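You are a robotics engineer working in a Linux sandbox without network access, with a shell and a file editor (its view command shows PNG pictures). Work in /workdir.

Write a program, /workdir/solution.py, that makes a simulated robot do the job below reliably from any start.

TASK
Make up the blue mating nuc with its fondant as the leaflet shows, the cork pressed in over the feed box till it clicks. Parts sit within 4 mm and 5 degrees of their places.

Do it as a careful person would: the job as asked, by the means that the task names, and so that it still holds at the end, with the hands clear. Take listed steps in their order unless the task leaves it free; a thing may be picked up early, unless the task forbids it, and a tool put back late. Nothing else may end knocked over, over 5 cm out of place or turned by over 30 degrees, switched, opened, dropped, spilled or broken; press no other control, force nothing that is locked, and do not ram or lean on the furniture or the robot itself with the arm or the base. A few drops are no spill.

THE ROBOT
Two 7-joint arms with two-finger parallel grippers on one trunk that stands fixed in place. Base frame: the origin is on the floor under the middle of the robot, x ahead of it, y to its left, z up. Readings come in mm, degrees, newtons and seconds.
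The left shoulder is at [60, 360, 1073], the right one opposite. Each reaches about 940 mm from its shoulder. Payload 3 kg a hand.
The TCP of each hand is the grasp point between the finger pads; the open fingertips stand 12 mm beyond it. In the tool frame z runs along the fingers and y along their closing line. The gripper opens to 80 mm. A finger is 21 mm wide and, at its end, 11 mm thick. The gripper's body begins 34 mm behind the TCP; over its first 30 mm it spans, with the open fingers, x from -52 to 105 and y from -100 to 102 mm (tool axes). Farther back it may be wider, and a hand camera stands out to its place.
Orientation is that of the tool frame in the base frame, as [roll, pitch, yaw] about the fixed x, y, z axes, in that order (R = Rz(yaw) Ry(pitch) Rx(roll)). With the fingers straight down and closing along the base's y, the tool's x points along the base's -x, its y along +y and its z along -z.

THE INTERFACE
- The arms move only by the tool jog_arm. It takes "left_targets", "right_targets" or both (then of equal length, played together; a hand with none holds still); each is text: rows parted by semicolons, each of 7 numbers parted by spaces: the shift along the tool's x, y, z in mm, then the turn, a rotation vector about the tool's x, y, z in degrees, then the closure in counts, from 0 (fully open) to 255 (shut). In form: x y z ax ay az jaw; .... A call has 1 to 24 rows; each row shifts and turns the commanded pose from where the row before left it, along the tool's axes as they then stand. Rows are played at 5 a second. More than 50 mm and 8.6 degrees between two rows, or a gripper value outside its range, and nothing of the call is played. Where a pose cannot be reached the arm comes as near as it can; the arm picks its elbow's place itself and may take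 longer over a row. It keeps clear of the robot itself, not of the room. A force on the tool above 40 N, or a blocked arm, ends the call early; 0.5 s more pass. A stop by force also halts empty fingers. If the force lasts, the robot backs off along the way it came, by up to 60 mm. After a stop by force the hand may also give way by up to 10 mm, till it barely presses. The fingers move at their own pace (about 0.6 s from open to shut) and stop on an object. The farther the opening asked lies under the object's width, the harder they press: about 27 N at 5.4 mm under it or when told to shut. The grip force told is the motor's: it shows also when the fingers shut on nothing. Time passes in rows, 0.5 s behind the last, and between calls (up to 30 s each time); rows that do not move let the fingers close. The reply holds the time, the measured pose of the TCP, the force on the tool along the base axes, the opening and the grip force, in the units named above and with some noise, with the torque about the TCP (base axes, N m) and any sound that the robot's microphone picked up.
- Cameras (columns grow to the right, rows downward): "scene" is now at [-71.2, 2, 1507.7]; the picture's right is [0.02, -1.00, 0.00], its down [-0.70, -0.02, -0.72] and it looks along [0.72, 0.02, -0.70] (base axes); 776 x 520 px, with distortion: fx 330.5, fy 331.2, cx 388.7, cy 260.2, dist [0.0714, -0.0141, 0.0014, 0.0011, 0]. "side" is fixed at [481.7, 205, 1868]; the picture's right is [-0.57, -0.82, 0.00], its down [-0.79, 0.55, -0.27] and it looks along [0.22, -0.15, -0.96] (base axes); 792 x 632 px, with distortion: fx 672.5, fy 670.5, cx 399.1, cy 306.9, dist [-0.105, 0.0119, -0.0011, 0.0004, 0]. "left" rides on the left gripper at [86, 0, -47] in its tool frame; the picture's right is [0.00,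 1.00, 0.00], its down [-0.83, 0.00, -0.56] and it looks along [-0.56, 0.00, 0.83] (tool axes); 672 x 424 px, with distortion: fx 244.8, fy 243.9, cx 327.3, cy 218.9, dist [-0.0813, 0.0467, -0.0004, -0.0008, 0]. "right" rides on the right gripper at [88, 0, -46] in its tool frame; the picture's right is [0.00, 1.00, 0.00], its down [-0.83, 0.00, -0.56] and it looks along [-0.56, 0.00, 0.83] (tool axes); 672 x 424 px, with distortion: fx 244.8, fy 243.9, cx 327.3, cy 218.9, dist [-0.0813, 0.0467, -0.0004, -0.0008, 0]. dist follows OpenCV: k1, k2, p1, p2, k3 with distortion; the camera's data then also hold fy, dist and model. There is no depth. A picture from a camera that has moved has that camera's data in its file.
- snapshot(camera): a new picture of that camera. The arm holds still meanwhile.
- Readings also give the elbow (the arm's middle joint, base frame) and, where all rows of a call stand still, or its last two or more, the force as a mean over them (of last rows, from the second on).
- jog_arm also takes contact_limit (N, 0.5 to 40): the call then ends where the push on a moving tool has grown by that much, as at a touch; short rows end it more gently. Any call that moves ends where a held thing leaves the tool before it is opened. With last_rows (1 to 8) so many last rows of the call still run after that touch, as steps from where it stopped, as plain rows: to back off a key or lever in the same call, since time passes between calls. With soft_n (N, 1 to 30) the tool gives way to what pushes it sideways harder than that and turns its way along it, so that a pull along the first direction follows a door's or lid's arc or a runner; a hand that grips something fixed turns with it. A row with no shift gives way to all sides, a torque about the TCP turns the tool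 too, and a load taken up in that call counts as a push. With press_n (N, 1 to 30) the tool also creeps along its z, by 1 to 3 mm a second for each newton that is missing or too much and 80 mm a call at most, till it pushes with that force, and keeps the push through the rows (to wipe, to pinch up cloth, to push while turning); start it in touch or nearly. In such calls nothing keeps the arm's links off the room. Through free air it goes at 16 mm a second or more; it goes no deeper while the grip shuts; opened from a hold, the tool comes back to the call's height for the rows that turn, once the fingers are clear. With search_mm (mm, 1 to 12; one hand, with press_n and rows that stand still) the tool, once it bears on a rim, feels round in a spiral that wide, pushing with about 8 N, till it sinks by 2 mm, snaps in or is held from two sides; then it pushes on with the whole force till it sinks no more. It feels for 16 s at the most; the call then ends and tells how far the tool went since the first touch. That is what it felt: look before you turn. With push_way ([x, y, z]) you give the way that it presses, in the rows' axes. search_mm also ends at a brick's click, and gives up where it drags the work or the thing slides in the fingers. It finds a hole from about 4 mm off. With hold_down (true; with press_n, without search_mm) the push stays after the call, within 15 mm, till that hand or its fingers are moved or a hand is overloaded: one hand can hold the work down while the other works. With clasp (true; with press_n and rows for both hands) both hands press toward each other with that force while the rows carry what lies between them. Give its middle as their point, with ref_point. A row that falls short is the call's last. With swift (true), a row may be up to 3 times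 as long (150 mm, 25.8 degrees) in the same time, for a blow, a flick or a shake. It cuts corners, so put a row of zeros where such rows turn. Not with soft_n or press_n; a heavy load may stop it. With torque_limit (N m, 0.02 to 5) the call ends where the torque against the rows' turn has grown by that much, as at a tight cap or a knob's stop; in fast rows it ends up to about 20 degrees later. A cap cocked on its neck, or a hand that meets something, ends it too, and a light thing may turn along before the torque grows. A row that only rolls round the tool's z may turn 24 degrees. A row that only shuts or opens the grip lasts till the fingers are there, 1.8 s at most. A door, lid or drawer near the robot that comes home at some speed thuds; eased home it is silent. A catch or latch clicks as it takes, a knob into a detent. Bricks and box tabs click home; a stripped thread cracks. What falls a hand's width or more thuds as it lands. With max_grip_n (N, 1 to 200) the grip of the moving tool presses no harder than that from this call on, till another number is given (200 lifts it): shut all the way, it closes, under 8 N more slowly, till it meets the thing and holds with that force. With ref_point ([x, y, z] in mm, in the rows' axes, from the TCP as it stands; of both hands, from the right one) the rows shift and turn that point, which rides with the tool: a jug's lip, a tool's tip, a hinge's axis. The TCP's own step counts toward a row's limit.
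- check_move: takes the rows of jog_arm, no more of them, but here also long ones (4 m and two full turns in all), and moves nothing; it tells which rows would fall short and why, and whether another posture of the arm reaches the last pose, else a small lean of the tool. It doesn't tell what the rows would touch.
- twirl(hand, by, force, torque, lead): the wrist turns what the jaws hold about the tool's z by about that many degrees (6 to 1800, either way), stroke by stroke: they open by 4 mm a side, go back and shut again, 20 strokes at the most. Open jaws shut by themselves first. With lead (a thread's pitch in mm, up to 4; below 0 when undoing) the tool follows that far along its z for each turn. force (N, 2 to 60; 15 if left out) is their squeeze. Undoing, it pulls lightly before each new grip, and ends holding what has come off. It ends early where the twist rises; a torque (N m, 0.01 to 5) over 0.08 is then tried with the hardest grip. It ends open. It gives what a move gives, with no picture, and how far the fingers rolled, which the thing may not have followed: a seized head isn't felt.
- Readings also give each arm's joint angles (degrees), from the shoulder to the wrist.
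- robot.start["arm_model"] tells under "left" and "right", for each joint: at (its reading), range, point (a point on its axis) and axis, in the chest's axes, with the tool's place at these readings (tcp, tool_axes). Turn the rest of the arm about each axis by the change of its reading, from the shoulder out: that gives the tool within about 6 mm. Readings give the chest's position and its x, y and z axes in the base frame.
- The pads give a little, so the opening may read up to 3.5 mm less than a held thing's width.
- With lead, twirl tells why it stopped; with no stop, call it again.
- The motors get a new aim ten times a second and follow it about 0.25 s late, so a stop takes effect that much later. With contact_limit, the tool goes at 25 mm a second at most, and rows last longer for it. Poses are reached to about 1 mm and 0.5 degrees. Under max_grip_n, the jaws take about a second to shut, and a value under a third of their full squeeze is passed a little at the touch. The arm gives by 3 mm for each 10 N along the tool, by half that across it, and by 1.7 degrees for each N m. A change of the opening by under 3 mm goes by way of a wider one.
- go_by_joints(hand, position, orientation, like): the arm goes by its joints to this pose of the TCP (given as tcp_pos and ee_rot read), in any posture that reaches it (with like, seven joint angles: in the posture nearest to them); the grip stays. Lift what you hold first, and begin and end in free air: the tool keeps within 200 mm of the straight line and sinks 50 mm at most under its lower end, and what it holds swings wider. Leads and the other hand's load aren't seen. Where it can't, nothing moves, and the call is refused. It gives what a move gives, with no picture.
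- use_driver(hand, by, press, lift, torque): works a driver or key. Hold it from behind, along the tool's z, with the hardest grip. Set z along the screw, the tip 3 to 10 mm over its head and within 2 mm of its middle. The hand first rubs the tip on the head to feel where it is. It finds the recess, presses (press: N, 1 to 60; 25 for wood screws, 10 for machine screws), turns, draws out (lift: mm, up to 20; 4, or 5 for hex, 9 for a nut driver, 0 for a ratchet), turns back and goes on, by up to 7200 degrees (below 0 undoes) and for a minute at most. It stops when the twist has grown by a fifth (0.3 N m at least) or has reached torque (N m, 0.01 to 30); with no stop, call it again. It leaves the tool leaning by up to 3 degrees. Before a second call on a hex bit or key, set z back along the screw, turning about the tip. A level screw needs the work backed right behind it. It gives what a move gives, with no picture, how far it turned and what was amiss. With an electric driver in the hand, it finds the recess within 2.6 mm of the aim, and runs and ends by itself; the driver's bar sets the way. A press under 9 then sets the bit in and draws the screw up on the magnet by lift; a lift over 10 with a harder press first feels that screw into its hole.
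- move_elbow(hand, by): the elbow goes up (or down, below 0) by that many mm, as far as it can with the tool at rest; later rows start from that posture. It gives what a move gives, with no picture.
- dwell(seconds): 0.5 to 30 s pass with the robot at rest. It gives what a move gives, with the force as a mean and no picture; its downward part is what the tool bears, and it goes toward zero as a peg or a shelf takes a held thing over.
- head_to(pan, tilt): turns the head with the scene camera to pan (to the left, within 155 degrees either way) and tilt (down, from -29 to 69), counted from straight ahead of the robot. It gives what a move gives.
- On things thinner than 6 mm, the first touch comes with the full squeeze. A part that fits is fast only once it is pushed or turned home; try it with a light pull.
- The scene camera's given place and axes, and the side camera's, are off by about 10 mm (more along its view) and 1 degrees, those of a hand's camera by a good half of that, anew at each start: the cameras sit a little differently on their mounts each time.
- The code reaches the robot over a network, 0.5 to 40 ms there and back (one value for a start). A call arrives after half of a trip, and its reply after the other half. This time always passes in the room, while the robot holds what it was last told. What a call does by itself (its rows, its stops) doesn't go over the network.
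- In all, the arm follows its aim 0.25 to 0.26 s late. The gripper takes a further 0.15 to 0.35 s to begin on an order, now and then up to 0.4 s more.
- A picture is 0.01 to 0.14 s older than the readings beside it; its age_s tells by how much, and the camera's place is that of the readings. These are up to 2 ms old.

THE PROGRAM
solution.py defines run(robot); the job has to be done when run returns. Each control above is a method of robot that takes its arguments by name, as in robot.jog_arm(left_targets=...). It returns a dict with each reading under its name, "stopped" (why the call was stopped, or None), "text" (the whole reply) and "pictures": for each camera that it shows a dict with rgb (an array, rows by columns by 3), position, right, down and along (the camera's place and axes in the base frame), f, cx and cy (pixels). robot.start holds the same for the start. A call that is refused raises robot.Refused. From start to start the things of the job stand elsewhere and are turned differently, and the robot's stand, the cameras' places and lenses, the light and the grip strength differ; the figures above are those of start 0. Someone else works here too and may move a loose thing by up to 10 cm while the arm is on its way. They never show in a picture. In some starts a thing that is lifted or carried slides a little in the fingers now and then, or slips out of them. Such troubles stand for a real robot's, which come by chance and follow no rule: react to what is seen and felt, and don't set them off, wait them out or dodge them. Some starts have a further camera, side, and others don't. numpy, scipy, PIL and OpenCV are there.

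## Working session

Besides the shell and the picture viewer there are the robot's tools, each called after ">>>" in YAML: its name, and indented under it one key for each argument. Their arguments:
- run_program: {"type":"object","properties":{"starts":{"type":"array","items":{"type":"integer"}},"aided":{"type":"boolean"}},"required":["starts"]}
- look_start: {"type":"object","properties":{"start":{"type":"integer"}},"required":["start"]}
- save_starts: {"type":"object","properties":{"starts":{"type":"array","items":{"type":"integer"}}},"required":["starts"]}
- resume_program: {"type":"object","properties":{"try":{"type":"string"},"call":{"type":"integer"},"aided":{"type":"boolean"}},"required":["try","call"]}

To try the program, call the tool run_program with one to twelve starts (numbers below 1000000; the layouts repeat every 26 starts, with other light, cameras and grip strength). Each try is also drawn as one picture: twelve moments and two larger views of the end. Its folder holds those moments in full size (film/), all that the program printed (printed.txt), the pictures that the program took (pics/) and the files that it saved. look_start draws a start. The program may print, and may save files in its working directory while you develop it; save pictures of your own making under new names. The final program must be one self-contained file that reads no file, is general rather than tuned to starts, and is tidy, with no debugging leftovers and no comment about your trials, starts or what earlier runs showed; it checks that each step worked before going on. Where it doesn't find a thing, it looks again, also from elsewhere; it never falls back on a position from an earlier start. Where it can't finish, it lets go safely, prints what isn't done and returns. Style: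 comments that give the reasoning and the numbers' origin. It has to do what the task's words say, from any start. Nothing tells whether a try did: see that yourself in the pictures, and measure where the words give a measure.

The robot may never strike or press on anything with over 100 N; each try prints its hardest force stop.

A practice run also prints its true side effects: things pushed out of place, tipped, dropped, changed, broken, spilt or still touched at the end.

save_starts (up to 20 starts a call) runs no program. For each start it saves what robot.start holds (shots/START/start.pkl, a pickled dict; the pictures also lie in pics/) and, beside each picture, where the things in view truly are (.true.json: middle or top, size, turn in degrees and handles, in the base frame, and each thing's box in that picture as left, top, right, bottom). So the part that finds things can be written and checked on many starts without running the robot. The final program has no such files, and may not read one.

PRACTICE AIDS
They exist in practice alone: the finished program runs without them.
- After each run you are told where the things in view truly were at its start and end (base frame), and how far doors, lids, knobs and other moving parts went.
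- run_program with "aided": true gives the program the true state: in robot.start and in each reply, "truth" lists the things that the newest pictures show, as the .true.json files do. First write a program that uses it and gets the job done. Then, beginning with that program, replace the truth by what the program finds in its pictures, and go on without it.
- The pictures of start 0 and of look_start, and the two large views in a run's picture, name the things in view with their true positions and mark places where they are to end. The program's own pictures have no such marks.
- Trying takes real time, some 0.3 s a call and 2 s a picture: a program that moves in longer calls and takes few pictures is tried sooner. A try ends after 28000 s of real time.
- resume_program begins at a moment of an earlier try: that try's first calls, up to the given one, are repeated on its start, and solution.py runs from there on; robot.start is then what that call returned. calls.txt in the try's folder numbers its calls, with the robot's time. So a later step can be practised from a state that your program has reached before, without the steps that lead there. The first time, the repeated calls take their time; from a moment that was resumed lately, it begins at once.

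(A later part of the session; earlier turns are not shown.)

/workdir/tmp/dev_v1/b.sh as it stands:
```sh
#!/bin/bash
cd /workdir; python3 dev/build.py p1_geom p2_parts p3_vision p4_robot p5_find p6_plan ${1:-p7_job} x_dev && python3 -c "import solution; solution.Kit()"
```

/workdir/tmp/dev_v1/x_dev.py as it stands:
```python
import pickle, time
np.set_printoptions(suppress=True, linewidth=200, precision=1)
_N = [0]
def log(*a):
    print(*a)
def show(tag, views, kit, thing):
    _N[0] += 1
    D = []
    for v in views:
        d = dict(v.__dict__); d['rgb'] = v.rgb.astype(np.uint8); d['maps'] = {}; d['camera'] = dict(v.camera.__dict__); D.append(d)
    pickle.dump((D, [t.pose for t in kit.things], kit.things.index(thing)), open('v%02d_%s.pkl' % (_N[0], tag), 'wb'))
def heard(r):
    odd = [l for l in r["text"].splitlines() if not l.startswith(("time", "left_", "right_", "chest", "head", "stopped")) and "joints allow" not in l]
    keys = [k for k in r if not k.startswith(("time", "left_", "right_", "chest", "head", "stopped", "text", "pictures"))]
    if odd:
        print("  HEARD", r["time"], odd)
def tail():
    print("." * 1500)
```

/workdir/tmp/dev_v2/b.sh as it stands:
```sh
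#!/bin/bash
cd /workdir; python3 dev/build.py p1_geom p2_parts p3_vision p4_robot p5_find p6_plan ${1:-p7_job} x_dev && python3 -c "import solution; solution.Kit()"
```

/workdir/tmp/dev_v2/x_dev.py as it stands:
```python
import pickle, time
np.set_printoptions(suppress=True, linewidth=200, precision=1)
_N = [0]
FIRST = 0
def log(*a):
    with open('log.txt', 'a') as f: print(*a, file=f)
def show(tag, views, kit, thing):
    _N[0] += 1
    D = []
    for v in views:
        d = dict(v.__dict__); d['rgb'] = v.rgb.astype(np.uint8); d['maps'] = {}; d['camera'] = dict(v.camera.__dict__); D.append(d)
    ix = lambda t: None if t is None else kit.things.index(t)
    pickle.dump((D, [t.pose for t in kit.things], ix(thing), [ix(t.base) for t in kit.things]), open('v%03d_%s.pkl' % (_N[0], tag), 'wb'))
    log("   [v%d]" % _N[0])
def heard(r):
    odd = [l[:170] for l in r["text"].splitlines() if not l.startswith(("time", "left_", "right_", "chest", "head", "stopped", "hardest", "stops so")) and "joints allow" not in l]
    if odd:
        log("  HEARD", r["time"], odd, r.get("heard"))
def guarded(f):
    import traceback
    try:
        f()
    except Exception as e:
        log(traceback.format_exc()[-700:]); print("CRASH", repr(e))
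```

```bash
cd /workdir; cat dev/p6_plan.py
```

```text
# ---------------------------------------------------------------------------
# Choosing a hand and a grip
# ---------------------------------------------------------------------------
BENCH_TOP = (np.eye(4), np.array([box((500, 1200), 1000, (0, TABLE))]))
RELEASE = 7.0  # how far the fingers open to let go


def room(pose, boxes, obstacles):
    """Clearance between a set of boxes and the obstacles."""
    near = [obstacle for obstacle in obstacles if obstacle is BENCH_TOP or norm(obstacle[0][:2, 3] - pose[:2, 3]) < 380]
    return min([gap(pose, boxes, *obstacle) for obstacle in near], default=np.inf)


def headroom(pose, boxes, obstacles, margin=1.5):
    """How far the boxes have to be raised to keep that margin from the obstacles."""
    rise = 0.0
    while (short := margin - room(raised(pose, rise), boxes, obstacles)) > 0.05:
        rise += max(short, 0.7)
    return max(rise, TABLE + margin - apply(pose, corners(boxes))[:, 2].min())


class Plan:
    """Which arm takes a thing by which grip, how far its fingers open for it, and which way round it is put down.

    hold is the thing's pose in the tool frame; origin is the pose to which it is put back if need be.
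    """

    def __init__(self, thing, arm, grip, twin, opening, price):
        self.thing, self.arm, self.grip, self.twin, self.opening, self.price = thing, arm, grip, twin, opening, price
        self.hold, self.origin = inverse(grip.hold), None


class Planner:
    """Plans moves of one thing from one pose, by the arms and grips given. obstacles are in the way only at that pose."""

    def __init__(self, arms, kit, thing, start, grips, obstacles=()):
        self.arms, self.thing, self.start, self.grips = arms, thing, start, grips
        self.others, self.cruise = kit.around(thing), kit.cruise
        self.neighbours = [*self.others, *obstacles]
        self.holds = np.array([grip.hold for grip in grips])
        takes = start @ np.array([grip.take for grip in grips])
        self.prices = np.array([grip.price for grip in grips]) + [self.strain(arm, takes, start) for arm in arms]
        self.rooms = {}
        self.margin = 12 if thing.astray is None else 22  # for the forearm, which reaches down to fallen parts at odd angles

    def strain(self, arm, tools, pose):
        """The strain both down there and with the thing lifted to cruising height."""
        lift = max(0.0, self.cruise - apply(pose, corners([self.thing.shape.bounds]))[:, 2].min())
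        return np.maximum(arm.strain(tools), arm.strain(raised(tools, lift)))

    def access(self, grip):
        """The clearance of the open hand as it takes the thing, and the opening that gives the most."""
        if grip not in self.rooms:
            take, options = self.start @ grip.take, [(0, 0)]
            for margin in (8, 6, 4):
                opening = min(80, grip.width + 2 * margin)
                hand = hand_boxes(opening)
                # To pick up what lies flat, the fingertips have to touch the bench.
                touch = 0 if self.thing.astray is None else 2.5
                if gap(take, hand, *BENCH_TOP) + touch > 0.9 and gap(take, hand, self.start, self.thing.shape.boxes) > 0.9:
                    options.append((min(room(take, hand, self.neighbours), margin + 1), opening))
                    if options[-1][0] > margin - 1 or options[-1][0] < -4:
                        break
            self.rooms[grip] = max(options)
        return self.rooms[grip]

    def takes(self):
        """All ways to pick the thing up, about the cheapest first."""
        for a, g in ranked(self.prices):
            arm, grip = self.arms[a], self.grips[g]
            clear, opening = self.access(grip)
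            if clear > 2.5 and forearm_free(arm, self.start @ grip.take, self.neighbours, self.margin):
                yield Plan(self.thing, arm, grip, np.eye(4), opening, self.prices[a, g] + (9 - clear) / 2)

    def to(self, seat, limit=np.inf):
        """The cheapest plan that takes the thing to that seat, or None if there is none under the limit.

        The price adds up strain on the arm, tight clearance, and the fall left when the fingers cannot follow it down.
        """
        puts = seat @ self.thing.twins[:, None] @ self.holds
        prices = self.prices[:, None] + [self.strain(arm, puts, seat) for arm in self.arms]
        best = None
        for a, t, g in ranked(prices):
            if prices[a, t, g] >= limit:
                break
            arm, grip = self.arms[a], self.grips[g]
            clear, opening = self.access(grip)
            price = prices[a, t, g] + (9 - clear) / 2
            if clear > 2.5 and price < limit:
                fall = headroom(puts[t, g], hand_boxes(grip.width + RELEASE), self.others)
                ends = (self.start @ grip.take, self.neighbours), (raised(puts[t, g], fall), self.others)
                if price + fall / 4 < limit and all(forearm_free(arm, *end, self.margin) for end in ends):
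                    limit = price + fall / 4
                    best = Plan(self.thing, arm, grip, self.thing.twins[t], opening, limit)
        return best


def ranked(prices):
    """The indices of the finite prices, from the lowest up."""
    return zip(*np.unravel_index(np.argsort(prices, axis=None)[:np.isfinite(prices).sum()], prices.shape))


def meetings(kit, giver):
    """Poses in which to hold a thing out to the other hand, the most comfortable first.

    The giver's fingers and the thing's own downward way, along which the taker comes, meet from left and right.
    """
    hold, down = giver.grip.hold, -UP
    apart = hold[:3, 2] - down
    between = (hold[:3, 3] + giver.thing.shape.middle + UP * giver.thing.shape.size[2] / 2) / 2
    # High enough for the thing, or a level wrist, to clear everything.
    height = kit.cruise + max(150, np.linalg.norm(corners([giver.thing.shape.bounds]) - between, axis=1).max())
    level = np.eye(4)
    level[:3, :3] = Rotation.align_vectors([0, -giver.arm.sign, 0], apart + 1e-6)[0].as_matrix()
    poses = np.array([shift(600, 0, height) @ turn(y=angle) @ level @ shift(*-between) for angle in range(0, 360, 20)])
    # Hands that point down and a little forward leave the wrists the most play.
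    prices = giver.arm.strain(poses @ hold) - 3 * poses[:, :3, :3] @ (hold[:3, 2] + down) @ [0.4, 0, -0.9]
    return [poses[k] for k, in ranked(prices)]


def plan_taking_over(kit, giver, pose, seat):
    """How the other hand takes a thing that the giver holds out at that pose, and puts it on the seat."""
    thing = giver.thing
    hand = pose @ giver.grip.hold, hand_boxes(giver.grip.width + RELEASE)
    grips = [grip for grip in thing.grips if gap(pose @ grip.take, hand_boxes(min(80, grip.width + 12)), *hand) > 5]
    return Planner([giver.arm.other], kit, thing, pose, grips, [hand]).to(seat) if grips else None


def plan_handover(kit, planner, seat):
    """The giver's plan and the pose in which it holds the thing out, if there is one: the best of the first few that work."""
    def options():
        for giver in itertools.islice(planner.takes(), 400):
            for pose in meetings(kit, giver)[:3]:
                if taker := plan_taking_over(kit, giver, pose, seat):
                    yield giver.price + taker.price, giver, pose
                    break

    return min(itertools.islice(options(), 8), key=lambda option: option[0], default=(0,))[1:]


def forearm_free(arm, pose, obstacles, margin=12, elbow=UP):
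    """The margin is wide because the arm picks its elbow's place itself."""
    return room(*arm.forearm(pose, elbow), [*obstacles, BENCH_TOP]) > margin


def plan_slide(arms, kit, thing, goal):
    """The arm and the press with which to slide a thing to goal, or None."""
    others = kit.around(thing)
    ends = [raised(pose, rise) for pose in (thing.pose, goal) for rise in (0, 130)]
    options = [(press.price + max(arm.strain(end @ press.take) for end in ends) + norm((arm.pose - goal)[:3, 3]) / 200,
                arm, press) for arm in arms for press in thing.presses]
    for price, arm, press in sorted(options, key=lambda option: option[0]):
        if price < np.inf and all(room(pose @ press.take, hand_boxes(press.width), others) > 1.5
                                  and forearm_free(arm, pose @ press.take, others) for pose in (thing.pose, goal)):
            return arm, press
    return None


def free_places(kit, thing, views):
    """Poses on bare bench with 25 mm of room round them, the nearest to the thing first."""
    others, outline = kit.around(thing), [thing.shape.bounds]
    spots = [np.array(spot) for spot in itertools.product(range(600, 860, 50), range(-600, 601, 50))]
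    for spot in sorted(spots, key=lambda spot: norm(spot - thing.pose[:2, 3])):
        for yaw in range(0, 360, 45):
            pose = shift(*spot, TABLE) @ turn(z=yaw)
            low, high = (extreme(apply(pose, corners(outline)), 0) for extreme in (np.min, np.max))
            floor = np.array(list(itertools.product(*(cells(low[k] - 25, high[k] + 25, 12) for k in (0, 1)), [TABLE])))
            # What the kit's own things hide from the cameras is known to be bare; the rest must look it.
            bare = np.concatenate([view.values(view.tint(GREY), floor)[view.sees(floor, kit.around())] for view in views])
            if room(pose, np.array(outline), others) > 25 and len(bare) > len(floor) / 4 and bare.mean() > 0.93:
                yield pose
```

```bash
cd /workdir; cat dev/p4_robot.py
```

```text
# ---------------------------------------------------------------------------
# The arms
# ---------------------------------------------------------------------------
# The hand camera in the tool frame, from the robot's data sheet.
CAMERA = shift(87, 0, -47) @ turn(y=-34.25) @ turn(z=90)


class Trouble(Exception):
    """A step did not go as planned."""


class Lost(Exception):
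    """A part is gone for good, so that another try is of no use."""


def tool(point, yaw, lean=0.0):
    """Tool pose with the fingers down, then tipped toward the camera's side. At yaw 0 the camera is nearest the robot."""
    return shift(*point) @ turn(z=yaw) @ DOWN @ turn(y=lean)


def camera_at(eye, yaw, lean):
    """Tool pose that puts the camera at eye. It looks straight down at a lean of 34 degrees."""
    pose = tool([0, 0, 0], yaw, lean)
    return shift(*(eye - apply(pose, CAMERA[:3, 3]))) @ pose


@functools.cache
def hand_boxes(width):
    """Fingers, body and camera of a hand in its tool frame (data sheet; the fingers thicken upward)."""
    half = width / 2
    finger = [box(10.5, (half, half + thick), heights)
              for thick, heights in ((12, (4, TIP)), (16, (-6, 4)), (21, (-20, -6)), (27, (-34, -20)))]
    body = [box(25, 102, (-46, -34)), box((-43, 38), 72, (-46, -38)), box(33, 102, (-46, -38)),
            box((-53, 49), 72, (-100, -45)), box(41, 102, (-100, -45)),
            box((72, 105), 18, (-70, -44)), box((0, 95), 15, (-110, -60)), box(55, 55, (-210, -100))]
    return np.array(finger + [np.sort(b * [1, -1, 1], 0) for b in finger] + body)


HAND = corners(hand_boxes(80))
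# The forearm is 116 thick and rounded at the wrist, where its bracket stands out to 132 (from the head camera's pictures).
FOREARM = np.array([box((-back, length), (-58, side), half) for back, half in ((58, 22), (44, 44), (22, 58))
                    for length, side in ((393, 58), (200, 132))])


class Rig:
    """The robot with its latest readings."""

    def __init__(self, robot):
        self.robot, self.last = robot, robot.start
        self.left, self.right = Arm(self, "left", 1), Arm(self, "right", -1)
        self.left.other, self.right.other = self.right, self.left
        self.arms = self.left, self.right
        self.clicks = 0

    def nearest(self, pose):
        return min(self.arms, key=lambda arm: norm((arm.pose - pose)[:3, 3]))

    def jog(self, **arguments):
        """Play rows; False if they were stopped."""
        self.last = self.robot.jog_arm(**arguments)
        self.clicks += any(sound in str(self.last.get("heard")) for sound in ("click", "snap"))
        heard(self.last, arguments)  # dev
        return not self.last["stopped"]


class Arm:
    def __init__(self, rig, side, sign):
        self.rig, self.side, self.sign = rig, side, sign
        self.shoulder = np.array([60.0, 360.0 * sign, 1073.0])
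        self.camera = Camera()
        self.aim = self.pose  # rows count from the commanded pose, so it is tracked here
        self.opening = 80.0  # as commanded; 0 squeezes

    def reading(self, name):
        return self.rig.last[f"{self.side}_{name}"]

    @property
    def pose(self):
        pose = shift(*self.reading("tcp_pos"))
        pose[:3, :3] = Rotation.from_euler("xyz", self.reading("ee_rot"), degrees=True).as_matrix()
        return pose

    @property
    def width(self):
        return self.reading("gripper_width")

    @property
    def holding(self):
        """Shut on nothing the fingers read 0, on the thinnest part 1.4."""
        return self.opening == 0 and self.width > 0.7

    def wrist(self, poses):
        """The yaw at which the wrist is in the middle of its 328 degrees, and how far the poses are turned from it."""
        away = poses[..., :3, 3] - self.shoulder
        bearing = np.arctan2(away[..., 1], away[..., 0])
        # Tipping the hand sideways takes 1.1 times that angle out of the wrist's turn (fitted to the joint readings).
        sideways = np.arcsin(poses[..., 1, 2] * np.cos(bearing) - poses[..., 0, 2] * np.sin(bearing))
        centre = np.degrees(bearing - 1.1 * sideways) - 45 * self.sign
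        yaw = np.degrees(np.arctan2(-poses[..., 1, 0] - poses[..., 0, 1], poses[..., 1, 1] - poses[..., 0, 0]))
        return centre, wrap(yaw - centre)

    def wrist_point(self, poses, inward=None):
        """The last joint's axis is met 207 behind the TCP, and the wrist lies 88 inward of that point (arm_model)."""
        flange = poses[..., :3, 3] - 207 * poses[..., :3, 2]
        return flange + 88 * square_to(poses[..., :3, 2], self.shoulder - flange if inward is None else inward)

    def forearm_way(self, wrists, elbow=UP):
        """The way up the forearm from the wrist, with the elbow bent out in that direction.

        The upper arm is 327 long and the forearm 393, whose axis passes 12 degrees outside the elbow (arm_model).
        """
        back = self.shoulder - wrists
        reach = np.linalg.norm(back, axis=-1, keepdims=True)
        bend = np.arccos(np.minimum(1, (393 ** 2 + reach ** 2 - 327 ** 2) / (2 * 393 * reach))) + np.radians(12)
        return unit(back) * np.cos(bend) + square_to(unit(back), elbow) * np.sin(bend)

    def forearm(self, pose, elbow=UP):
        """The forearm as (pose, boxes): x runs up it and y along the wrist's axle, which it holds from one side."""
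        ahead, wrist = pose[:3, 2], self.wrist_point(pose)
        for _ in range(3):
            way = self.forearm_way(wrist, elbow)
            axle = unit(np.cross(ahead, way))
            if axle @ unit(np.cross(way, elbow)) < -0.6:
                axle = -axle  # the wrist bends backward rather than roll right round
            wrist = self.wrist_point(pose, np.cross(axle, ahead))
        frame = shift(*wrist)
        frame[:3, :3] = np.c_[way, axle, np.cross(way, axle)]
        return frame, FOREARM

    def overbent(self, poses):
        """Whether the hand points farther above the forearm's line than the wrist's 33 degrees allow with the elbow up."""
        way = self.forearm_way(self.wrist_point(poses))
        above, beside = ((poses[..., :3, 2] * axis).sum(-1) for axis in (square_to(way, UP), unit(np.cross(way, UP))))
        return above > np.maximum(0.3, np.abs(beside) / 1.2)

    def strain(self, poses):
        """0 for a pose within easy reach, a few points near the arm's limits, infinite beyond them.

        The straight arm spans 719 from shoulder to wrist. Only high over the bench is there room to hold the hand level.
        """
        stretch = np.linalg.norm(self.wrist_point(poses) - self.shoulder, axis=-1)
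        roll = np.abs(self.wrist(poses)[1])
        level = poses[..., 2, 2] > np.where(poses[..., 2, 3] > TABLE + 280, 0.3, -0.45)
        beyond = (stretch > 712) | (roll > 155) | level | self.overbent(poses)
        return np.where(beyond, np.inf, np.maximum(0, stretch - 680) / 6 + np.maximum(0, roll - 120) / 12)

    def drawn_in(self, pose, reach):
        """The pose, moved level toward the shoulder till it is within reach of it."""
        away = (pose[:3, 3] - self.shoulder) * [1, 1, 0]
        return shift(*-away * max(0.0, 1 - reach / norm(away))) @ pose

    def eased(self, pose):
        """The pose, drawn in till the arm reaches it with ease."""
        return min((self.drawn_in(pose, reach) for reach in range(900, 500, -15)), key=lambda near: max(2, self.strain(near)))

    @property
    def elbow(self):
        """The direction from the shoulder to the elbow."""
        return unit(self.reading("elbow") - self.shoulder)

    def raise_elbow(self):
        self.rig.last = self.rig.robot.move_elbow(hand=self.side, by=400)
        self.aim = self.pose
        log("  elbow", np.round(self.reading("joint angles")))  # dev

    def tidy_elbow(self):
        """Raise an elbow that hangs sideways while the upper arm leans back: reaching out so would turn the shoulder over."""
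        for _ in range(2):
            lean, twist = self.reading("joint angles")[1:3]
            if lean < 0 and abs(twist) > 30:
                self.raise_elbow()

    @property
    def twisted(self):
        """Whether the shoulder has turned over, so that its joints are near their ends."""
        return abs(self.reading("joint angles")[2]) > 100

    def untwist(self):
        """Go by the joints to the plainest posture, with the hand straight ahead of the shoulder."""
        self.rig.last = self.rig.robot.go_by_joints(hand=self.side, position=[540, 360 * self.sign, 1100],
                                                    orientation=[180, 0, 180], like=[0, -10, 0, 125, 0, 65, 0])
        self.aim = self.pose
        log("  untwist", self.rig.last["time"], np.round(self.reading("joint angles")))  # dev

    def coordinates(self, pose):
        """Position, tilt from straight down, and yaw counted the way round that the wrist can turn."""
        yaw = sum(self.wrist(pose))
        # The tilt turns along with the yaw, which keeps a held thing upright all the way.
        return np.r_[pose[:3, 3], six_of(turn(z=-yaw) @ pose @ DOWN)[3:5], yaw]

    def path(self, goals, step):
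        """Poses from the present aim through the goals, within the limits of a row (50 mm, 8.6 degrees)."""
        poses = [self.aim]
        for goal in goals:
            a, b = self.coordinates(poses[-1]), self.coordinates(goal)
            count = int(np.ceil(max(norm((b - a)[:3]) / step, norm((b - a)[3:]) / 8) - 1e-6))
            poses += [shift(*v[:3]) @ turn(z=v[5]) @ turn(*v[3:5]) @ DOWN for v in np.linspace(a, b, count + 1)[1:]]
        return poses

    def go(self, *goals, step=45.0, rest=1, **options):
        """Move through the goals and stand still for rest rows. False if the move was stopped."""
        poses = self.path(goals, step)
        poses += poses[-1:] * rest
        jaw = round(255 * (1 - self.opening / 80))
        rows = [" ".join(f"{v:.3f}" for v in six_of(inverse(a) @ b)) + f" {jaw}" for a, b in zip(poses, poses[1:])]
        through = all(self.rig.jog(**{f"{self.side}_targets": ";".join(rows[first:first + 24])}, **options)
                      for first in range(0, len(rows), 24))
        if not through:  # dev
            log("  STOP", self.side, self.rig.last["stopped"].split(";")[0][11:70], self.pose[:3, 3], "goal", poses[-1][:3, 3], self.reading("ft_force"))  # dev
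        # A stop, a push by force or a row out of reach leaves the commanded pose about where the tool is.
        as_told = through and "press_n" not in options and "out of reach" not in self.rig.last["text"]
        self.aim = poses[-1] if as_told else self.pose
        return through

    def shift_to(self, goal, point=(0, 0, 0), **options):
        """Move by what the readings say is left till a point of the tool is where goal puts it.

        The arm wanders up to 3 mm from its aim, but slowly, so over a short way this is exact to its 1 mm steps.
        """
        aim = shift(*(apply(self.aim, point) + apply(goal, point) - apply(self.pose, point)))
        aim[:3, :3] = goal[:3, :3]
        return self.go(aim @ shift(*-np.array(point, float)), **options)

    def settle(self, goal, point=(0, 0, 0), slack=(0.7, 0.7, 0.7), axes=np.eye(3)):
        """Correct till that point is within slack along the axes, or as near as a few tries get."""
        for _ in range(6):
            miss = (apply(goal, point) - apply(self.pose, point)) @ axes
            if np.all(np.abs(miss) <= slack):
                break
            self.shift_to(goal, point, rest=2)
        if _ > 2:  # dev
            log("  settle", _, miss, six_of(self.pose @ inverse(goal))[3:])  # dev
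        if norm(miss) > 4:
            raise Trouble("the arm does not get there")

    def set_opening(self, opening):
        self.opening = opening
        self.go(rest=2)

    def snapshot(self):
        picture = self.rig.robot.snapshot(camera=self.side)["pictures"][self.side]
        # Of its own hand the camera sees only the fingers and the front of the body.
        screens = [(self.pose, hand_boxes(self.width)[:9]), (self.other.pose, hand_boxes(self.other.width))]
        view = View(picture, self.camera, screens)
        # The TCP's reading places the camera more truly than the picture's own data do.
        view.told[:3, 3] = self.pose[:3, 3] + view.told[:3, :3] @ CAMERA[:3, :3].T @ CAMERA[:3, 3]
        return view
```

```bash
cd /workdir; grep -n "found roof\|found frame stand" runs/041_start204/log.txt; cat dev/lib.py | head -80; sed -n 1,219p dev/p2_parts.py
```

```text
14:  found roof [948.7 472.5 107.3] 0.96
20:  found frame stand [674.7 446.6  91.7] 1.39
318:  found roof [897.9 460.3 107.4] 0.95
319:  found frame stand [674.6 445.8  91.6] 0.8
328:  found roof [869.  425.5 107.2] 0.93
329:  found frame stand [670.1 443.6  88.8] 0.77
# usage: v.py run_dir n [n...]  -> tmp/a.png with overlays
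exec(open('dev/t_load.py').read())
for f in ['p1_geom','p2_parts','p3_vision','p4_robot','p5_find','p5b_fallen','p6_plan']: exec(open(f'dev/{f}.py').read())
def getv(run,n):
    D,P,k,*B=pickle.load(open((glob.glob(f'runs/{run}*/v{int(n):03d}_*.pkl')+glob.glob(f'runs/{run}*/v{int(n):02d}_*.pkl'))[0],'rb'));V=[]
    for d in D:
        v=View.__new__(View);v.__dict__.update(d);v.rgb=v.rgb.astype(np.float32);c=Camera();c.__dict__.update(d['camera']);v.camera=c;V.append(v)
    kit=Kit()
    if int(run[:3])<=20: kit.things[10],kit.things[11]=kit.things[11],kit.things[10]
    for t,p in zip(kit.things,P): t.pose=p
    if B:
        for t,b in zip(kit.things,B[0]): t.base=None if b is None else kit.things[b]
    th=kit.things[k]
    if int(run[:3])<=20: kit.things[10],kit.things[11]=kit.things[11],kit.things[10]
    return V,kit,th
def overlay(v,kit,th,s=1):
    im=cv2.resize(np.clip(v.rgb*95/v.camera.grey,0,255).astype(np.uint8)[:,:,::-1],None,fx=s,fy=s,interpolation=cv2.INTER_CUBIC).copy()
    for t,col in ((kit.nuc,(0,255,255)),(th,(0,255,0))):
        if t.pose is None: continue
        idx=v.outline(t.shape,t.pose,kit.around(t))
        for u in v.project(apply(t.pose,t.shape.points[idx])): cv2.circle(im,tuple(np.round(((u+.5)*s-.5)*16).astype(int)),int(8*s**.5),col,-1,cv2.LINE_AA,4)
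    return im
def crop(v,kit,th,s=5,w=60,dots=True):
    c=v.project(apply(th.pose,th.shape.middle)).astype(int)
    im=overlay(v,kit,th,s) if dots else cv2.resize(np.clip(v.rgb*95/v.camera.grey,0,255).astype(np.uint8)[:,:,::-1],None,fx=s,fy=s,interpolation=cv2.INTER_CUBIC)
    im=cv2.copyMakeBorder(im,w*s,w*s,w*s,w*s,0)
    return im[c[1]*s:(c[1]+2*w)*s,c[0]*s:(c[0]+2*w)*s]
def montage(ims,n=3,path='tmp/a.png'):
    ims=list(ims)
    while len(ims)%n: ims.append(ims[0]*0)
    cv2.imwrite(path,np.vstack([np.hstack(ims[i:i+n]) for i in range(0,len(ims),n)]))
log=lambda *a: None
# ---------------------------------------------------------------------------
# The kit. Sizes are measured on the parts; each has its origin under its middle.
# ---------------------------------------------------------------------------
TABLE = 740.0  # height of the bench
FLOOR, RIM = 12.0, 120.0  # heights of the nuc's floor and walls
DOWN = np.diag([-1.0, 1.0, -1.0, 1.0])  # the tool with its fingers down
TIP = 12.0  # the fingertips stand this far beyond the TCP
DEPTH = 20.0  # the fingers take this much of a part: the whole length of their pads

# Places along the nuc, whose x runs from the landing board to the vent.
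GATE_X, EXCLUDER_X, FEED_X, VENT_X = -114.0, 32.2, 69.7, 114.0
FRAME_XS = -87.0, -54.0, -21.0, 12.0
HOLE_X = 70.0  # the cork's hole in the inner cover
SLOT_XS = -55.0, 0.0, 55.0  # the slots of the block that holds the three plates
NOTCH_XS = -67.5, -22.5, 22.5, 67.5  # the notches of the stand that holds the frames


def slot(x, half_width, half_length, floor):
    return box((x - half_width, x + half_width), half_length, (floor, 200))


NUC = Shape([box(123, 71, (0, RIM))],
            [slot(0, 105, 55, FLOOR), slot(GATE_X, 2.2, 29.2, 8), slot(VENT_X, 2.2, 39.2, 50),
             slot(EXCLUDER_X, 2.2, 60, FLOOR), slot(GATE_X, 10, 15, 104), slot(VENT_X, 10, 15, 104),
             *(slot(x, 11.2, 64.3, 109) for x in FRAME_XS)],
            plain=[box((-147, -123), 30, (0, 12))])
BLOCK = Shape([box(85, 45, (0, 26))], [slot(x, 2.2, 46, 6) for x in SLOT_XS])
STAND = Shape([box(90, 66, (0, 112))],
              [slot(0, 91, 54, 20), slot(0, 78, 54, -1), *(slot(x, 11, 67, 108) for x in NOTCH_XS)])
GATE = Shape([box(1.5, 28, (0, 110))], step=2.0)
VENT = Shape([box(1.5, 38, (0, 68))], step=2.0)
EXCLUDER = Shape([box(1.5, 59, (0, 106))], step=3.0)
FEED_BOX = Shape([box(34, 54, (0, 100))], [slot(0, 31.5, 51.5, 4)])
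FONDANT = Shape([box(25.2, 20.2, (0.3, 85.2))], step=3.0)  # 52 x 42 x 86; its rounded edges show 0.8 further in
FRAME = Shape([box(10, 63, (84, 94))], plain=[box(6, 52, (0, 84))], step=3.0)
COVER = Shape([box(123, 71, (0, 21))], [slot(0, 113, 61, 5)], rings=[(HOLE_X, 0, 5, 12, 1)])
HANDLE = Shape([box(46, 10, (36, 58))])
ROOF = Shape([box(131, 79, (0, 36))], [box(125, 73, (-1, 30))], plain=list(HANDLE.boxes))
# The cork's head is 33 across and 15 high, on a plug 21.6 across and 5 high.
CORK = Shape(rings=[(0, 0, 20, 16.5, 1), (0, 0, 5, 16.5, -1), (0, 0, 0, 10.8, -1)],
             plain=[box(7.6, 7.6, (0, 5)),
                    *(box(16.5 * np.cos(a), 16.5 * np.sin(a), (5, 20)) for a in np.radians(range(15, 90, 15)))])

# Colours as ranges of hue, saturation and brightness, all taken against the grey bench.
BLUE = (188, 218), (0.28, 1), (0.25, 9)
RED = (-10, 14), (0.45, 1), (0.3, 9)
YELLOW = (37, 52), (0.52, 1), (0.4, 9)
ORANGE = (13, 32), (0.6, 1), (0.4, 9)
PINE = (28, 42), (0.27, 0.62), (0.7, 9)
TAN = (21, 32), (0.4, 0.66), (0.5, 9)
BROWN = (14, 35), (0.26, 0.72), (0.2, 1.3)
WHITE = (10, 70), (0.035, 0.3), (0.9, 9), (-180, 180), (0, 0.08), (1.7, 9)  # creamy, or neutral where it glares
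BLACK = (-180, 180), (0, 0.6), (0, 0.6)
GREY = (-180, 180), (0, 0.12), (0.45, 1.4)
WAX = (33, 48), (0.6, 1), (0.3, 9)
SHADED_WHITE = (-180, 180), (0, 0.12), (1.3, 9)

# Once a part has fallen, the details count that tell which way up it is, and the colours of all its sides.
IN_DETAIL = {
    GATE: (Shape([box(1.5, 28, (0, 110))], [box(2, (y - 4.5, y + 4.5), (4.5, 13.5)) for y in (-14, 0, 14)], step=2.0), RED),
    FEED_BOX: (Shape(FEED_BOX.boxes, [box(35, (y - 12, y + 12), (84, 92)) for y in (-29.5, 0, 29.5)]), ORANGE),
    FRAME: (Shape([box(10, 63, (84, 94)), box(10, 50, (0, 84))], [box(x, 44, (6, 84)) for x in ((-11, -9), (9, 11))], step=3.0),
            PINE + WAX),
    ROOF: (Shape(ROOF.boxes), WHITE + SHADED_WHITE),
}


class Grip:
    """A way to pinch a part, with a price for its drawbacks.

    take is the tool's pose in the part's frame as the fingers close, hold its pose once the part hangs from them.
    """

    def __init__(self, take, hold, width, price):
        self.take, self.hold, self.width, self.price = take, hold, width, price


def pinches(point, across, width, most_lean, price=0.0, most_roll=0):
    """Grips from above with the fingertips at point, closing along the heading across.

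    The hand may lean about its closing line, which keeps the pads flat on the part. For more
    reach it may also roll the other way; then the part swings in line with the pads as it is lifted.
    """
    grips = []
    for half, lean, roll in itertools.product((90, -90), span(most_lean, 5), span(most_roll, 5)):
        tips = shift(*point) @ turn(z=across + half) @ DOWN
        rest = turn(y=lean) @ shift(z=-TIP)
        grips.append(Grip(tips @ turn(x=roll) @ rest, tips @ rest, width, price + abs(lean) / 10 + roll ** 2 / 12))
    return grips


def plate_grips(shape):
    """Pinches on a plate's top edge; shallow ones, or toward an end, are easier to reach but less sure."""
    end = shape.size[1] / 2 - 13
    return [grip for y in np.linspace(-end, end, 5) for less in (0, 7)
            for grip in pinches((0, y, shape.size[2] - DEPTH + less), 0, 3, 50, abs(y) / 10 + less)]


def any_pinches(shape):
    """Pinches from all sides across any two opposite faces; dear if the pads hold little, or hold it far from its middle."""
    grips = []
    for axis, onto in enumerate((turn(z=90), np.eye(4), turn(x=90))):
        across = np.eye(3)[axis]
        plane = np.array(list(itertools.product(*([0] if k == axis else cells(*shape.bounds[:, k], 1.5) for k in range(3)))))
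        for low, high in sorted({tuple(slab[:, axis]) for slab in (shape.bounds, *shape.boxes)}):
            solid = [shape.contains(plane + across * level + 0.01) for level in (low - 0.3, low + 0.3, high - 0.3, high + 0.3)]
            face, width = plane[~solid[0] & solid[1] & solid[2] & ~solid[3]], high - low
            if width > 76 or len(face) < 20:
                continue
            for angle, half in itertools.product(range(0, 360, 15), (0, 180)):
                frame = shift(*across * (low + high) / 2) @ onto @ turn(y=angle) @ turn(z=half)
                x, _, z = apply(inverse(frame), face).T
                for along, depth in itertools.product(cells(x.min() - 9, x.max() + 9, max(12, np.ptp(x) / 8)), (16, 8, 3)):
                    # A pad is 18 wide; each point of the face stands for 2.25 square mm.
                    under = z[np.abs(x - along) < 9]
                    tip = under.min(initial=999) - 0.75 + depth
                    take, area = frame @ shift(along, 0, tip - TIP), 2.25 * np.sum(under < tip)
                    if area > 48 and gap(take, hand_boxes(width + 2), np.eye(4), shape.boxes) > 0.9:
                        grips.append(Grip(take, take, width, 3 + 300 / area + norm(take[:3, 3] - shape.middle) / 20))
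    spins = [turn(z=angle) for angle in (range(0, 90, 15) if shape is CORK else [0])]  # what is round has faces all round
    return [Grip(spin @ grip.take, spin @ grip.hold, grip.width, grip.price) for spin in spins for grip in grips]


def lid_presses(top):
    """Presses along the sides and at the ends of the cover or the roof, clear of its rim, hole or handle."""
    spots = [((x, y, top), 0) for x in (-55, 0, 55) for y in (-42, 42)] + [((x, 0, top), 90) for x in (-94, 94)]
    return [grip for point, across in spots for grip in pinches(point, across, 50, 40, norm(point[:2]) / 40)]


class Thing:
    """A thing on the bench. Its pose is None while it is not known; base is the thing that it stands in.

    Some are laid out in a holder, at one of its berths. twins are the turns that leave it the same.
    presses are ways to set the spread fingertips on its top, to slide it.
    astray is None unless it may have fallen; then it is the point near which it went.
    """

    def __init__(self, name, shape, colour, grips=(), holder=None, berths=(), twins=2, presses=()):
        self.name, self.shape, self.colour, self.grips, self.presses = name, shape, colour, grips, presses
        self.holder, self.berths = holder, berths
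        self.twins = np.array([turn(z=360 * k / twins) for k in range(twins)])
        self.pose = self.base = self.astray = None

    def lose(self, near):
        """Note that it may lie any way up somewhere near that point."""
        self.pose, self.base, self.astray = None, None, np.array(near)
        self.shape, self.colour = IN_DETAIL.get(self.shape, (self.shape, self.colour))

    def spare_grips(self):
        return any_pinches(self.shape)

    @property
    def placed(self):
        return self.base not in (None, self.holder)

    def rides_on(self, other):
        return self.base is not None and (self.base is other or self.base.rides_on(other))

    def nearest_twin(self, pose, like):
        return max(pose @ self.twins, key=lambda twin: np.trace(twin[:3, :3].T @ like[:3, :3]))


class Kit:
    def __init__(self):
        self.nuc = Thing("nuc", NUC, BLUE, twins=1)
        self.block = Thing("slotted block", BLOCK, BROWN)
        self.stand = Thing("frame stand", STAND, BROWN)
        slots, notches = [shift(x, 0, 6) for x in SLOT_XS], [shift(x, 0, 24) for x in NOTCH_XS]
        self.gate = Thing("entrance gate", GATE, RED, plate_grips(GATE), self.block, slots)
        self.vent = Thing("vent screen", VENT, BLACK, plate_grips(VENT), self.block, slots)
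        self.excluder = Thing("queen excluder", EXCLUDER, YELLOW, plate_grips(EXCLUDER), self.block, slots)
        level = FEED_BOX.size[2] - DEPTH
        walls = [((x, 0, level), 0) for x in (-32.7, 32.7)] + [((0, y, level), 90) for y in (-52.7, 52.7)]
        self.feed_box = Thing("feed box", FEED_BOX, ORANGE, pinches((0, 0, level), 0, 68, 30)
                              + [grip for point, across in walls for grip in pinches(point, across, 2.5, 30, 3)])
        # In the feed box there is room for the fingers only beside a block's narrow way, and only above its top.
        grips = pinches((0, 0, 71), 90, 42, 35) + pinches((0, 0, 71), 0, 52, 35, 20)
        presses = pinches((0, 0, 86), 90, 12, 0) + pinches((0, 0, 86), 0, 12, 0)
        self.fondant = [Thing("fondant block", FONDANT, WHITE, grips, presses=presses) for _ in range(2)]
        grips = [grip for y in (0, -36, 36) for grip in pinches((0, y, 80), 0, 20, 20, abs(y) / 4)]
        self.frames = [Thing("comb frame", FRAME, PINE, grips, self.stand, notches) for _ in range(4)]
        rims = [((x, y, 7), 90, abs(x) / 30) for x in span(80, 40) for y in (-66, 66)]
        rims += [((x, 0, 7), 0, 4) for x in (-118, 118)]
        grips = [grip for point, across, price in rims for grip in pinches(point, across, 10, 25, price, 5)]
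        self.cover = Thing("inner cover", COVER, PINE, grips, twins=1, presses=lid_presses(5))
        self.cork = Thing("cork", CORK, TAN, twins=12,
                          grips=[grip for across in range(0, 180, 15) for z in (7, 11)
                                 for grip in pinches((0, 0, z), across, 33, 40, z - 7)])
        grips = [grip for z in (38, 41, 44) for x in span(25, 25)
                 for grip in pinches((x, 0, z), 90, 20, 25, (z - 38) / 2 + abs(x) / 8, 10)]
        self.roof = Thing("roof", ROOF, WHITE, grips, presses=lid_presses(36))
        self.lids = self.cover, self.roof
        # The most conspicuous come first: what is found helps to rule out look-alikes.
        self.things = [self.nuc, self.roof, self.cover, *self.frames, self.stand, self.feed_box,
                       self.excluder, self.gate, self.block, self.vent, *self.fondant, self.cork]

    @property
    def known(self):
        return [thing for thing in self.things if thing.pose is not None]

    def around(self, *but):
        """The (pose, boxes) of all known things but the given ones."""
        return [(thing.pose, thing.shape.boxes) for thing in self.known if thing not in but]

    def relocate(self, thing, pose):
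        """Give a thing a new pose; what stands in it goes along."""
        if thing.pose is not None:
            pose = thing.nearest_twin(pose, thing.pose)
            for rider in self.known:
                if rider.rides_on(thing):
                    rider.pose = pose @ inverse(thing.pose) @ rider.pose
        thing.pose = pose

    @property
    def cruise(self):
        """A height that clears everything, even with a load that has slid in the fingers."""
        tops = [apply(thing.pose, corners([thing.shape.bounds]))[:, 2].max() for thing in self.known]
        return max([TABLE + RIM, *tops]) + 35
```

```bash
cd /workdir; cat dev/p5_find.py; cat dev/x_dev.py
```

```text
# ---------------------------------------------------------------------------
# Finding the things
# ---------------------------------------------------------------------------
SEEN = 0.5  # the credit from which a thing counts as seen: half of its edges, where it shows its own colour


def berth_at(thing, pose, holder_pose):
    """The berth in which the thing stands if it and its holder have these poses, or None."""
    if holder_pose is not None:
        for berth in holder_pose @ np.array(thing.berths):
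            if np.all(np.abs(apply(inverse(berth), pose[:3, 3])) < [20, 25, 5]) and abs(berth[:3, 0] @ pose[:3, 0]) > 0.95:
                return berth
    return None


def berth_of(thing, pose):
    return berth_at(thing, pose, thing.holder.pose) if thing.holder else None


def best_fit(kit, thing, views, poses, coarse=None):
    """The best of these rough poses once fitted, and its credit. coarse is a view to fit them to first."""
    riders = [rider for rider in kit.known if rider.rides_on(thing)]
    strangers = kit.around(thing, thing.holder, *riders, *(held for held in kit.things if held.holder is thing))

    def clashes(pose, slack):
        return any(gap(pose, thing.shape.boxes, *other) < -slack for other in strangers)

    best = None, 0.0
    for pose in poses:
        # Two things cannot be in one place, give or take the error of a rough and of a fitted pose.
        if not clashes(pose, 8):
            others = kit.around(thing, *riders)
            others += [(pose @ inverse(thing.pose) @ rider.pose, rider.shape.boxes) for rider in riders]
            if (berth := berth_of(thing, pose)) is not None:
                pose = fit_in_berth(views, thing, berth, others)
            else:
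                pose = fit_resting(views, thing, fit_resting([coarse], thing, pose, others) if coarse else pose, others)
            # The dark holders are hard to see, but each part that stands in one of their berths speaks for them.
            tenants = sum(berth_at(held, held.pose, pose) is not None for held in kit.known if held.holder is thing)
            # A plate or a frame does not stand by itself, so away from its holder it is likely a look-alike.
            homeless = berth is None and thing.holder in kit.known
            worth = credit(views, thing, pose, others) + 0.15 * tenants - 0.25 * homeless
            if worth > best[1] and not clashes(pose, 3):
                best = pose, worth
    return best


def hints(kit, thing):
    """Where a thing may be, going by its holder or by what it holds."""
    if thing.holder and thing.holder.pose is not None:
        return [thing.holder.pose @ berth for berth in thing.berths]
    for held in kit.known:
        if held.holder is thing and not held.placed:
            # Before its holder is known, a plate may be placed 10 mm off across its slot, and a frame along its bar.
            doubt = np.eye(3)[0 if held.shape.thin else 1]
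            return [upright(held.pose) @ shift(*off * doubt) @ inverse(berth) for off in (0, 8, -8) for berth in held.berths]
    return []


def find(kit, thing, views, last):
    """Look for a thing in the views: where it was last, where others suggest, then all over the bench."""
    best = None, 0.0
    for poses in ([] if last is None else [upright(last)], hints(kit, thing)):
        best = max(best, best_fit(kit, thing, views, poses), key=lambda fit: fit[1])
        if best[1] > SEEN + 0.1:
            return best
    alike = [other for other in kit.known if other.colour == thing.colour and other is not thing]
    rest = shift(z=TABLE + (thing.berths[0][2, 3] if thing.berths else 0))
    for view in views:
        poses = proposals(view, view.without(view.tint(thing.colour), alike), thing, rest, 7)
        best = max(best, best_fit(kit, thing, views, poses, view), key=lambda fit: fit[1])
        if best[1] > 0.85:
            break
    return best


def in_place(kit, thing, views, trust=0.0):
    """Fit a thing afresh where it is believed to be; False if the views do not show it there.

    A shift of less than trust mm is put down to the views, and the thing keeps its pose.
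    """
    others = kit.around(thing)
    pose = fit_resting(views, thing, thing.pose, others)
    worth = credit(views, thing, pose, others)
    log("  see", thing.name, six_of(inverse(thing.pose) @ pose)[[0, 1, 5]], round(worth, 2))  # dev
    if worth < SEEN - 0.1:
        return False
    if norm((pose - thing.pose)[:3, 3]) >= trust:
        kit.relocate(thing, pose)
    return True


def shifted(kit, thing, views):
    """Whether the thing fits better somewhere along its own sides, where most of its edges would still line up."""
    others = kit.around(thing, thing.holder)
    for axis in np.argsort(np.abs(thing.pose[2, :3]))[:2]:  # the two that lie level
        pose = sweep(views, thing.shape, thing.pose, thing.pose, {axis: span(110, 2)}, 1.5, others)
        if norm((pose - thing.pose)[:3, 3]) > 6:
            fits = [fit_resting(views, thing, rough, others) for rough in (thing.pose, pose)]
            here, there = (credit(views, thing, fit, others) for fit in fits)
            log("  shifted?", thing.name, six_of(inverse(thing.pose) @ pose)[:3], round(here, 2), round(there, 2))  # dev
            if there > here + 0.05:
                return True
    return False


def gone(kit, thing, view):
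    """Whether the view shows a good part of the thing's place, and bare bench there rather than its colour."""
    core = apply(thing.pose, thing.shape.core)
    core = core[view.sees(core, kit.around(thing))]
    own, bare = (view.values(view.tint(colour), core).sum() for colour in (thing.colour, GREY))
    return len(core) > len(thing.shape.core) / 2 and own < 0.4 * len(core) < bare


def pose_near_seat(kit, thing, seat, play, views):
    """Where a part has come to rest that was let go over its seat, and the credit of that pose.

    If it went down, it lies level within play mm of the seat; caught on a rim it stands clearly higher.
    """
    others, fits = kit.around(thing), []
    if thing.shape.thin:
        # Seen edge-on, a plate tells nothing.
        views = [view for view in views if abs(apply(inverse(seat), view.pose[:3, 3])[0]) > 50]
    for rise in (0, 5) if thing.shape is CORK else (0, 11, 18, 26):
        level, reach = raised(seat, rise), 9 if rise else play
        swing = np.degrees(2 * play / norm(thing.shape.size[:2])) if thing.presses and not rise else 0
        ranges = {0: span(reach, 1.5), 1: span(reach, 1.5), 5: np.unique(np.linspace(-swing, swing, 9))}
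        first = sweep(views, thing.shape, level, level, ranges, 1.2, others)
        sigma = [2, 2, 2.5, 3, 3, 2] if rise else [min(2, play / 2)] * 2 + [0.3, 0.3, 0.3, 2]
        pose = refine(views, thing.shape, first, first @ shift(z=thing.shape.size[2]), sigma, others)
        if not rise and thing.shape.thin:
            fits.append((pose, support(views, thing.shape, pose, others)))  # down in its slot it shows hardly any colour
        elif not rise or (pose - seat)[2, 3] > min(7, rise - 1):
            fits.append((pose, credit(views, thing, pose, others)))
    log("  fits", np.array([100 * fit[1] for fit in fits]).astype(int))  # dev
    # The other fits have more freedom, so they must do clearly better.
    return max(fits, key=lambda fit: fit[1] + 0.2 * (fit is fits[0]))


def pose_in_hand(kit, thing, tool_pose, grip, views):
    """How a part hangs in the fingers. Between flat pads it can only slide and swivel."""
    shape, others = thing.shape, kit.around(thing)
    guess, pads = tool_pose @ inverse(grip.hold), tool_pose @ shift(z=TIP - 8)
    slid = sweep(views, shape, guess, guess, {2: span(10.5, 1.5) - 7.5}, 1.2, others)
    if shape is CORK:
        # Its round edges tell too little for more than the slide downward.
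        pose = refine(views, shape, guess, guess, [0.2, 0.2, 6, 0, 0, 0], others, first=slid)
        log(" held", six_of(inverse(guess) @ pose), round(credit(views, thing, pose, others), 2))  # dev
        return pose
    # The pads lie flat on a plate while they hold 12 mm of it; on less, or on a narrow bar, they can rock.
    depth = shape.size[2] - apply(inverse(slid) @ tool_pose, [0, 0, TIP])[2]
    tilt = 0 if shape.thin and depth > 12 else 2
    wide = sweep(views, shape, guess, pads, {0: span(9, 3), 2: span(12, 3) + 6, 4: span(12, 2)}, 2.5, others)
    fits = []
    for first in (slid, wide):
        first = sweep(views, shape, first, pads, {0: span(2, 1), 2: span(2, 1), 3: span(tilt, 1), 4: span(2, 1)}, 1.2, others)
        pose = refine(views, shape, guess, pads, [6, 0.7, 6, tilt, 6, 0.3 + tilt / 3], others, first=first)
        fits.append((pose, credit(views, thing, pose, others)))
    # Sliding down is the likelier, so the freer fit must do clearly better.
    pose, worth = max(fits, key=lambda fit: fit[1] + 0.05 * (fit is fits[0]))
    log(" held", six_of(inverse(pads) @ pose @ inverse(guess) @ pads), round(worth, 2))  # dev
    return pose
import pickle, time
np.set_printoptions(suppress=True, linewidth=200, precision=1)
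_N = [0, 0]
FIRST = 0
def log(*a):
    with open('log.txt', 'a') as f: print(*a, file=f)
def show(tag, views, kit, thing):
    _N[0] += 1
    D = []
    for v in views:
        d = dict(v.__dict__); d['rgb'] = v.rgb.astype(np.uint8); d['maps'] = {}; d['camera'] = dict(v.camera.__dict__); D.append(d)
    ix = lambda t: None if t is None else kit.things.index(t)
    pickle.dump((D, [t.pose for t in kit.things], ix(thing), [ix(t.base) for t in kit.things]), open('v%03d_%s.pkl' % (_N[0], tag), 'wb'))
    log("   [v%d]" % _N[0])
def heard(r, arguments):
    _N[1] += 1
    odd = [l[:170] for l in r["text"].splitlines() if not l.startswith(("time", "left_", "right_", "chest", "head", "stopped", "hardest", "stops so")) and "joints allow" not in l]
    if odd:
        log("  HEARD", r["time"], odd, r.get("heard"))
def guarded(f):
    import traceback
    try:
        f()
    except Exception as e:
        log(traceback.format_exc()[-700:]); print("CRASH", repr(e))
```

```bash
cd /workdir; grep -c "passed its limit" runs/0{36,37,39,40,41}_*/log.txt 2>/dev/null | grep -v ":0"; echo ---; grep -H " slide " runs/0{34,35,36,37,39,40,41}_*/log.txt 2>/dev/null | awk '{ $1=$1; print }' | grep -v " 8[0-9][0-9]\.[0-9 ]* .* *\]$xx" | awk -F'[][]' '{split($4,a," "); if (a[3]<800) print}' | cut -c1-150; cat dev/sub.py; cat dev/b.sh
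```

```text
runs/041_start204/log.txt:3
---
runs/037_start178/log.txt: slide left [20.6 66.9 0. ] [ 919.6 406.4 786.9 -0. 25. -162.9]
runs/041_start204/log.txt: slide left [20.8 66.8 0. ] [ 920. 406. 786.9 0. 25. -162.7]
runs/041_start204/log.txt: slide left [-27. 42.1 0. ] [870.3 394. 787.3 0. -20. 17.4]
def sub(f,a,b):
    f='/workdir/dev/'+f+'.py'
    s=open(f).read(); assert s.count(a)==1,(f,a,s.count(a)); open(f,'w').write(s.replace(a,b))
def cut(f,a,b,new):
    """replace from the start of a up to (not including) b"""
    f='/workdir/dev/'+f+'.py'
    s=open(f).read(); assert s.count(a)==1,(f,a,s.count(a)); i=s.index(a); j=s.index(b,i+1) if b else len(s); open(f,'w').write(s[:i]+new+s[j:])
#!/bin/bash
cd /workdir; python3 dev/build.py p1_geom p2_parts p3_vision p4_robot p5_find p5b_fallen p6_plan ${1:-p7_job} x_dev && python3 -c "import solution; solution.Kit()"
```

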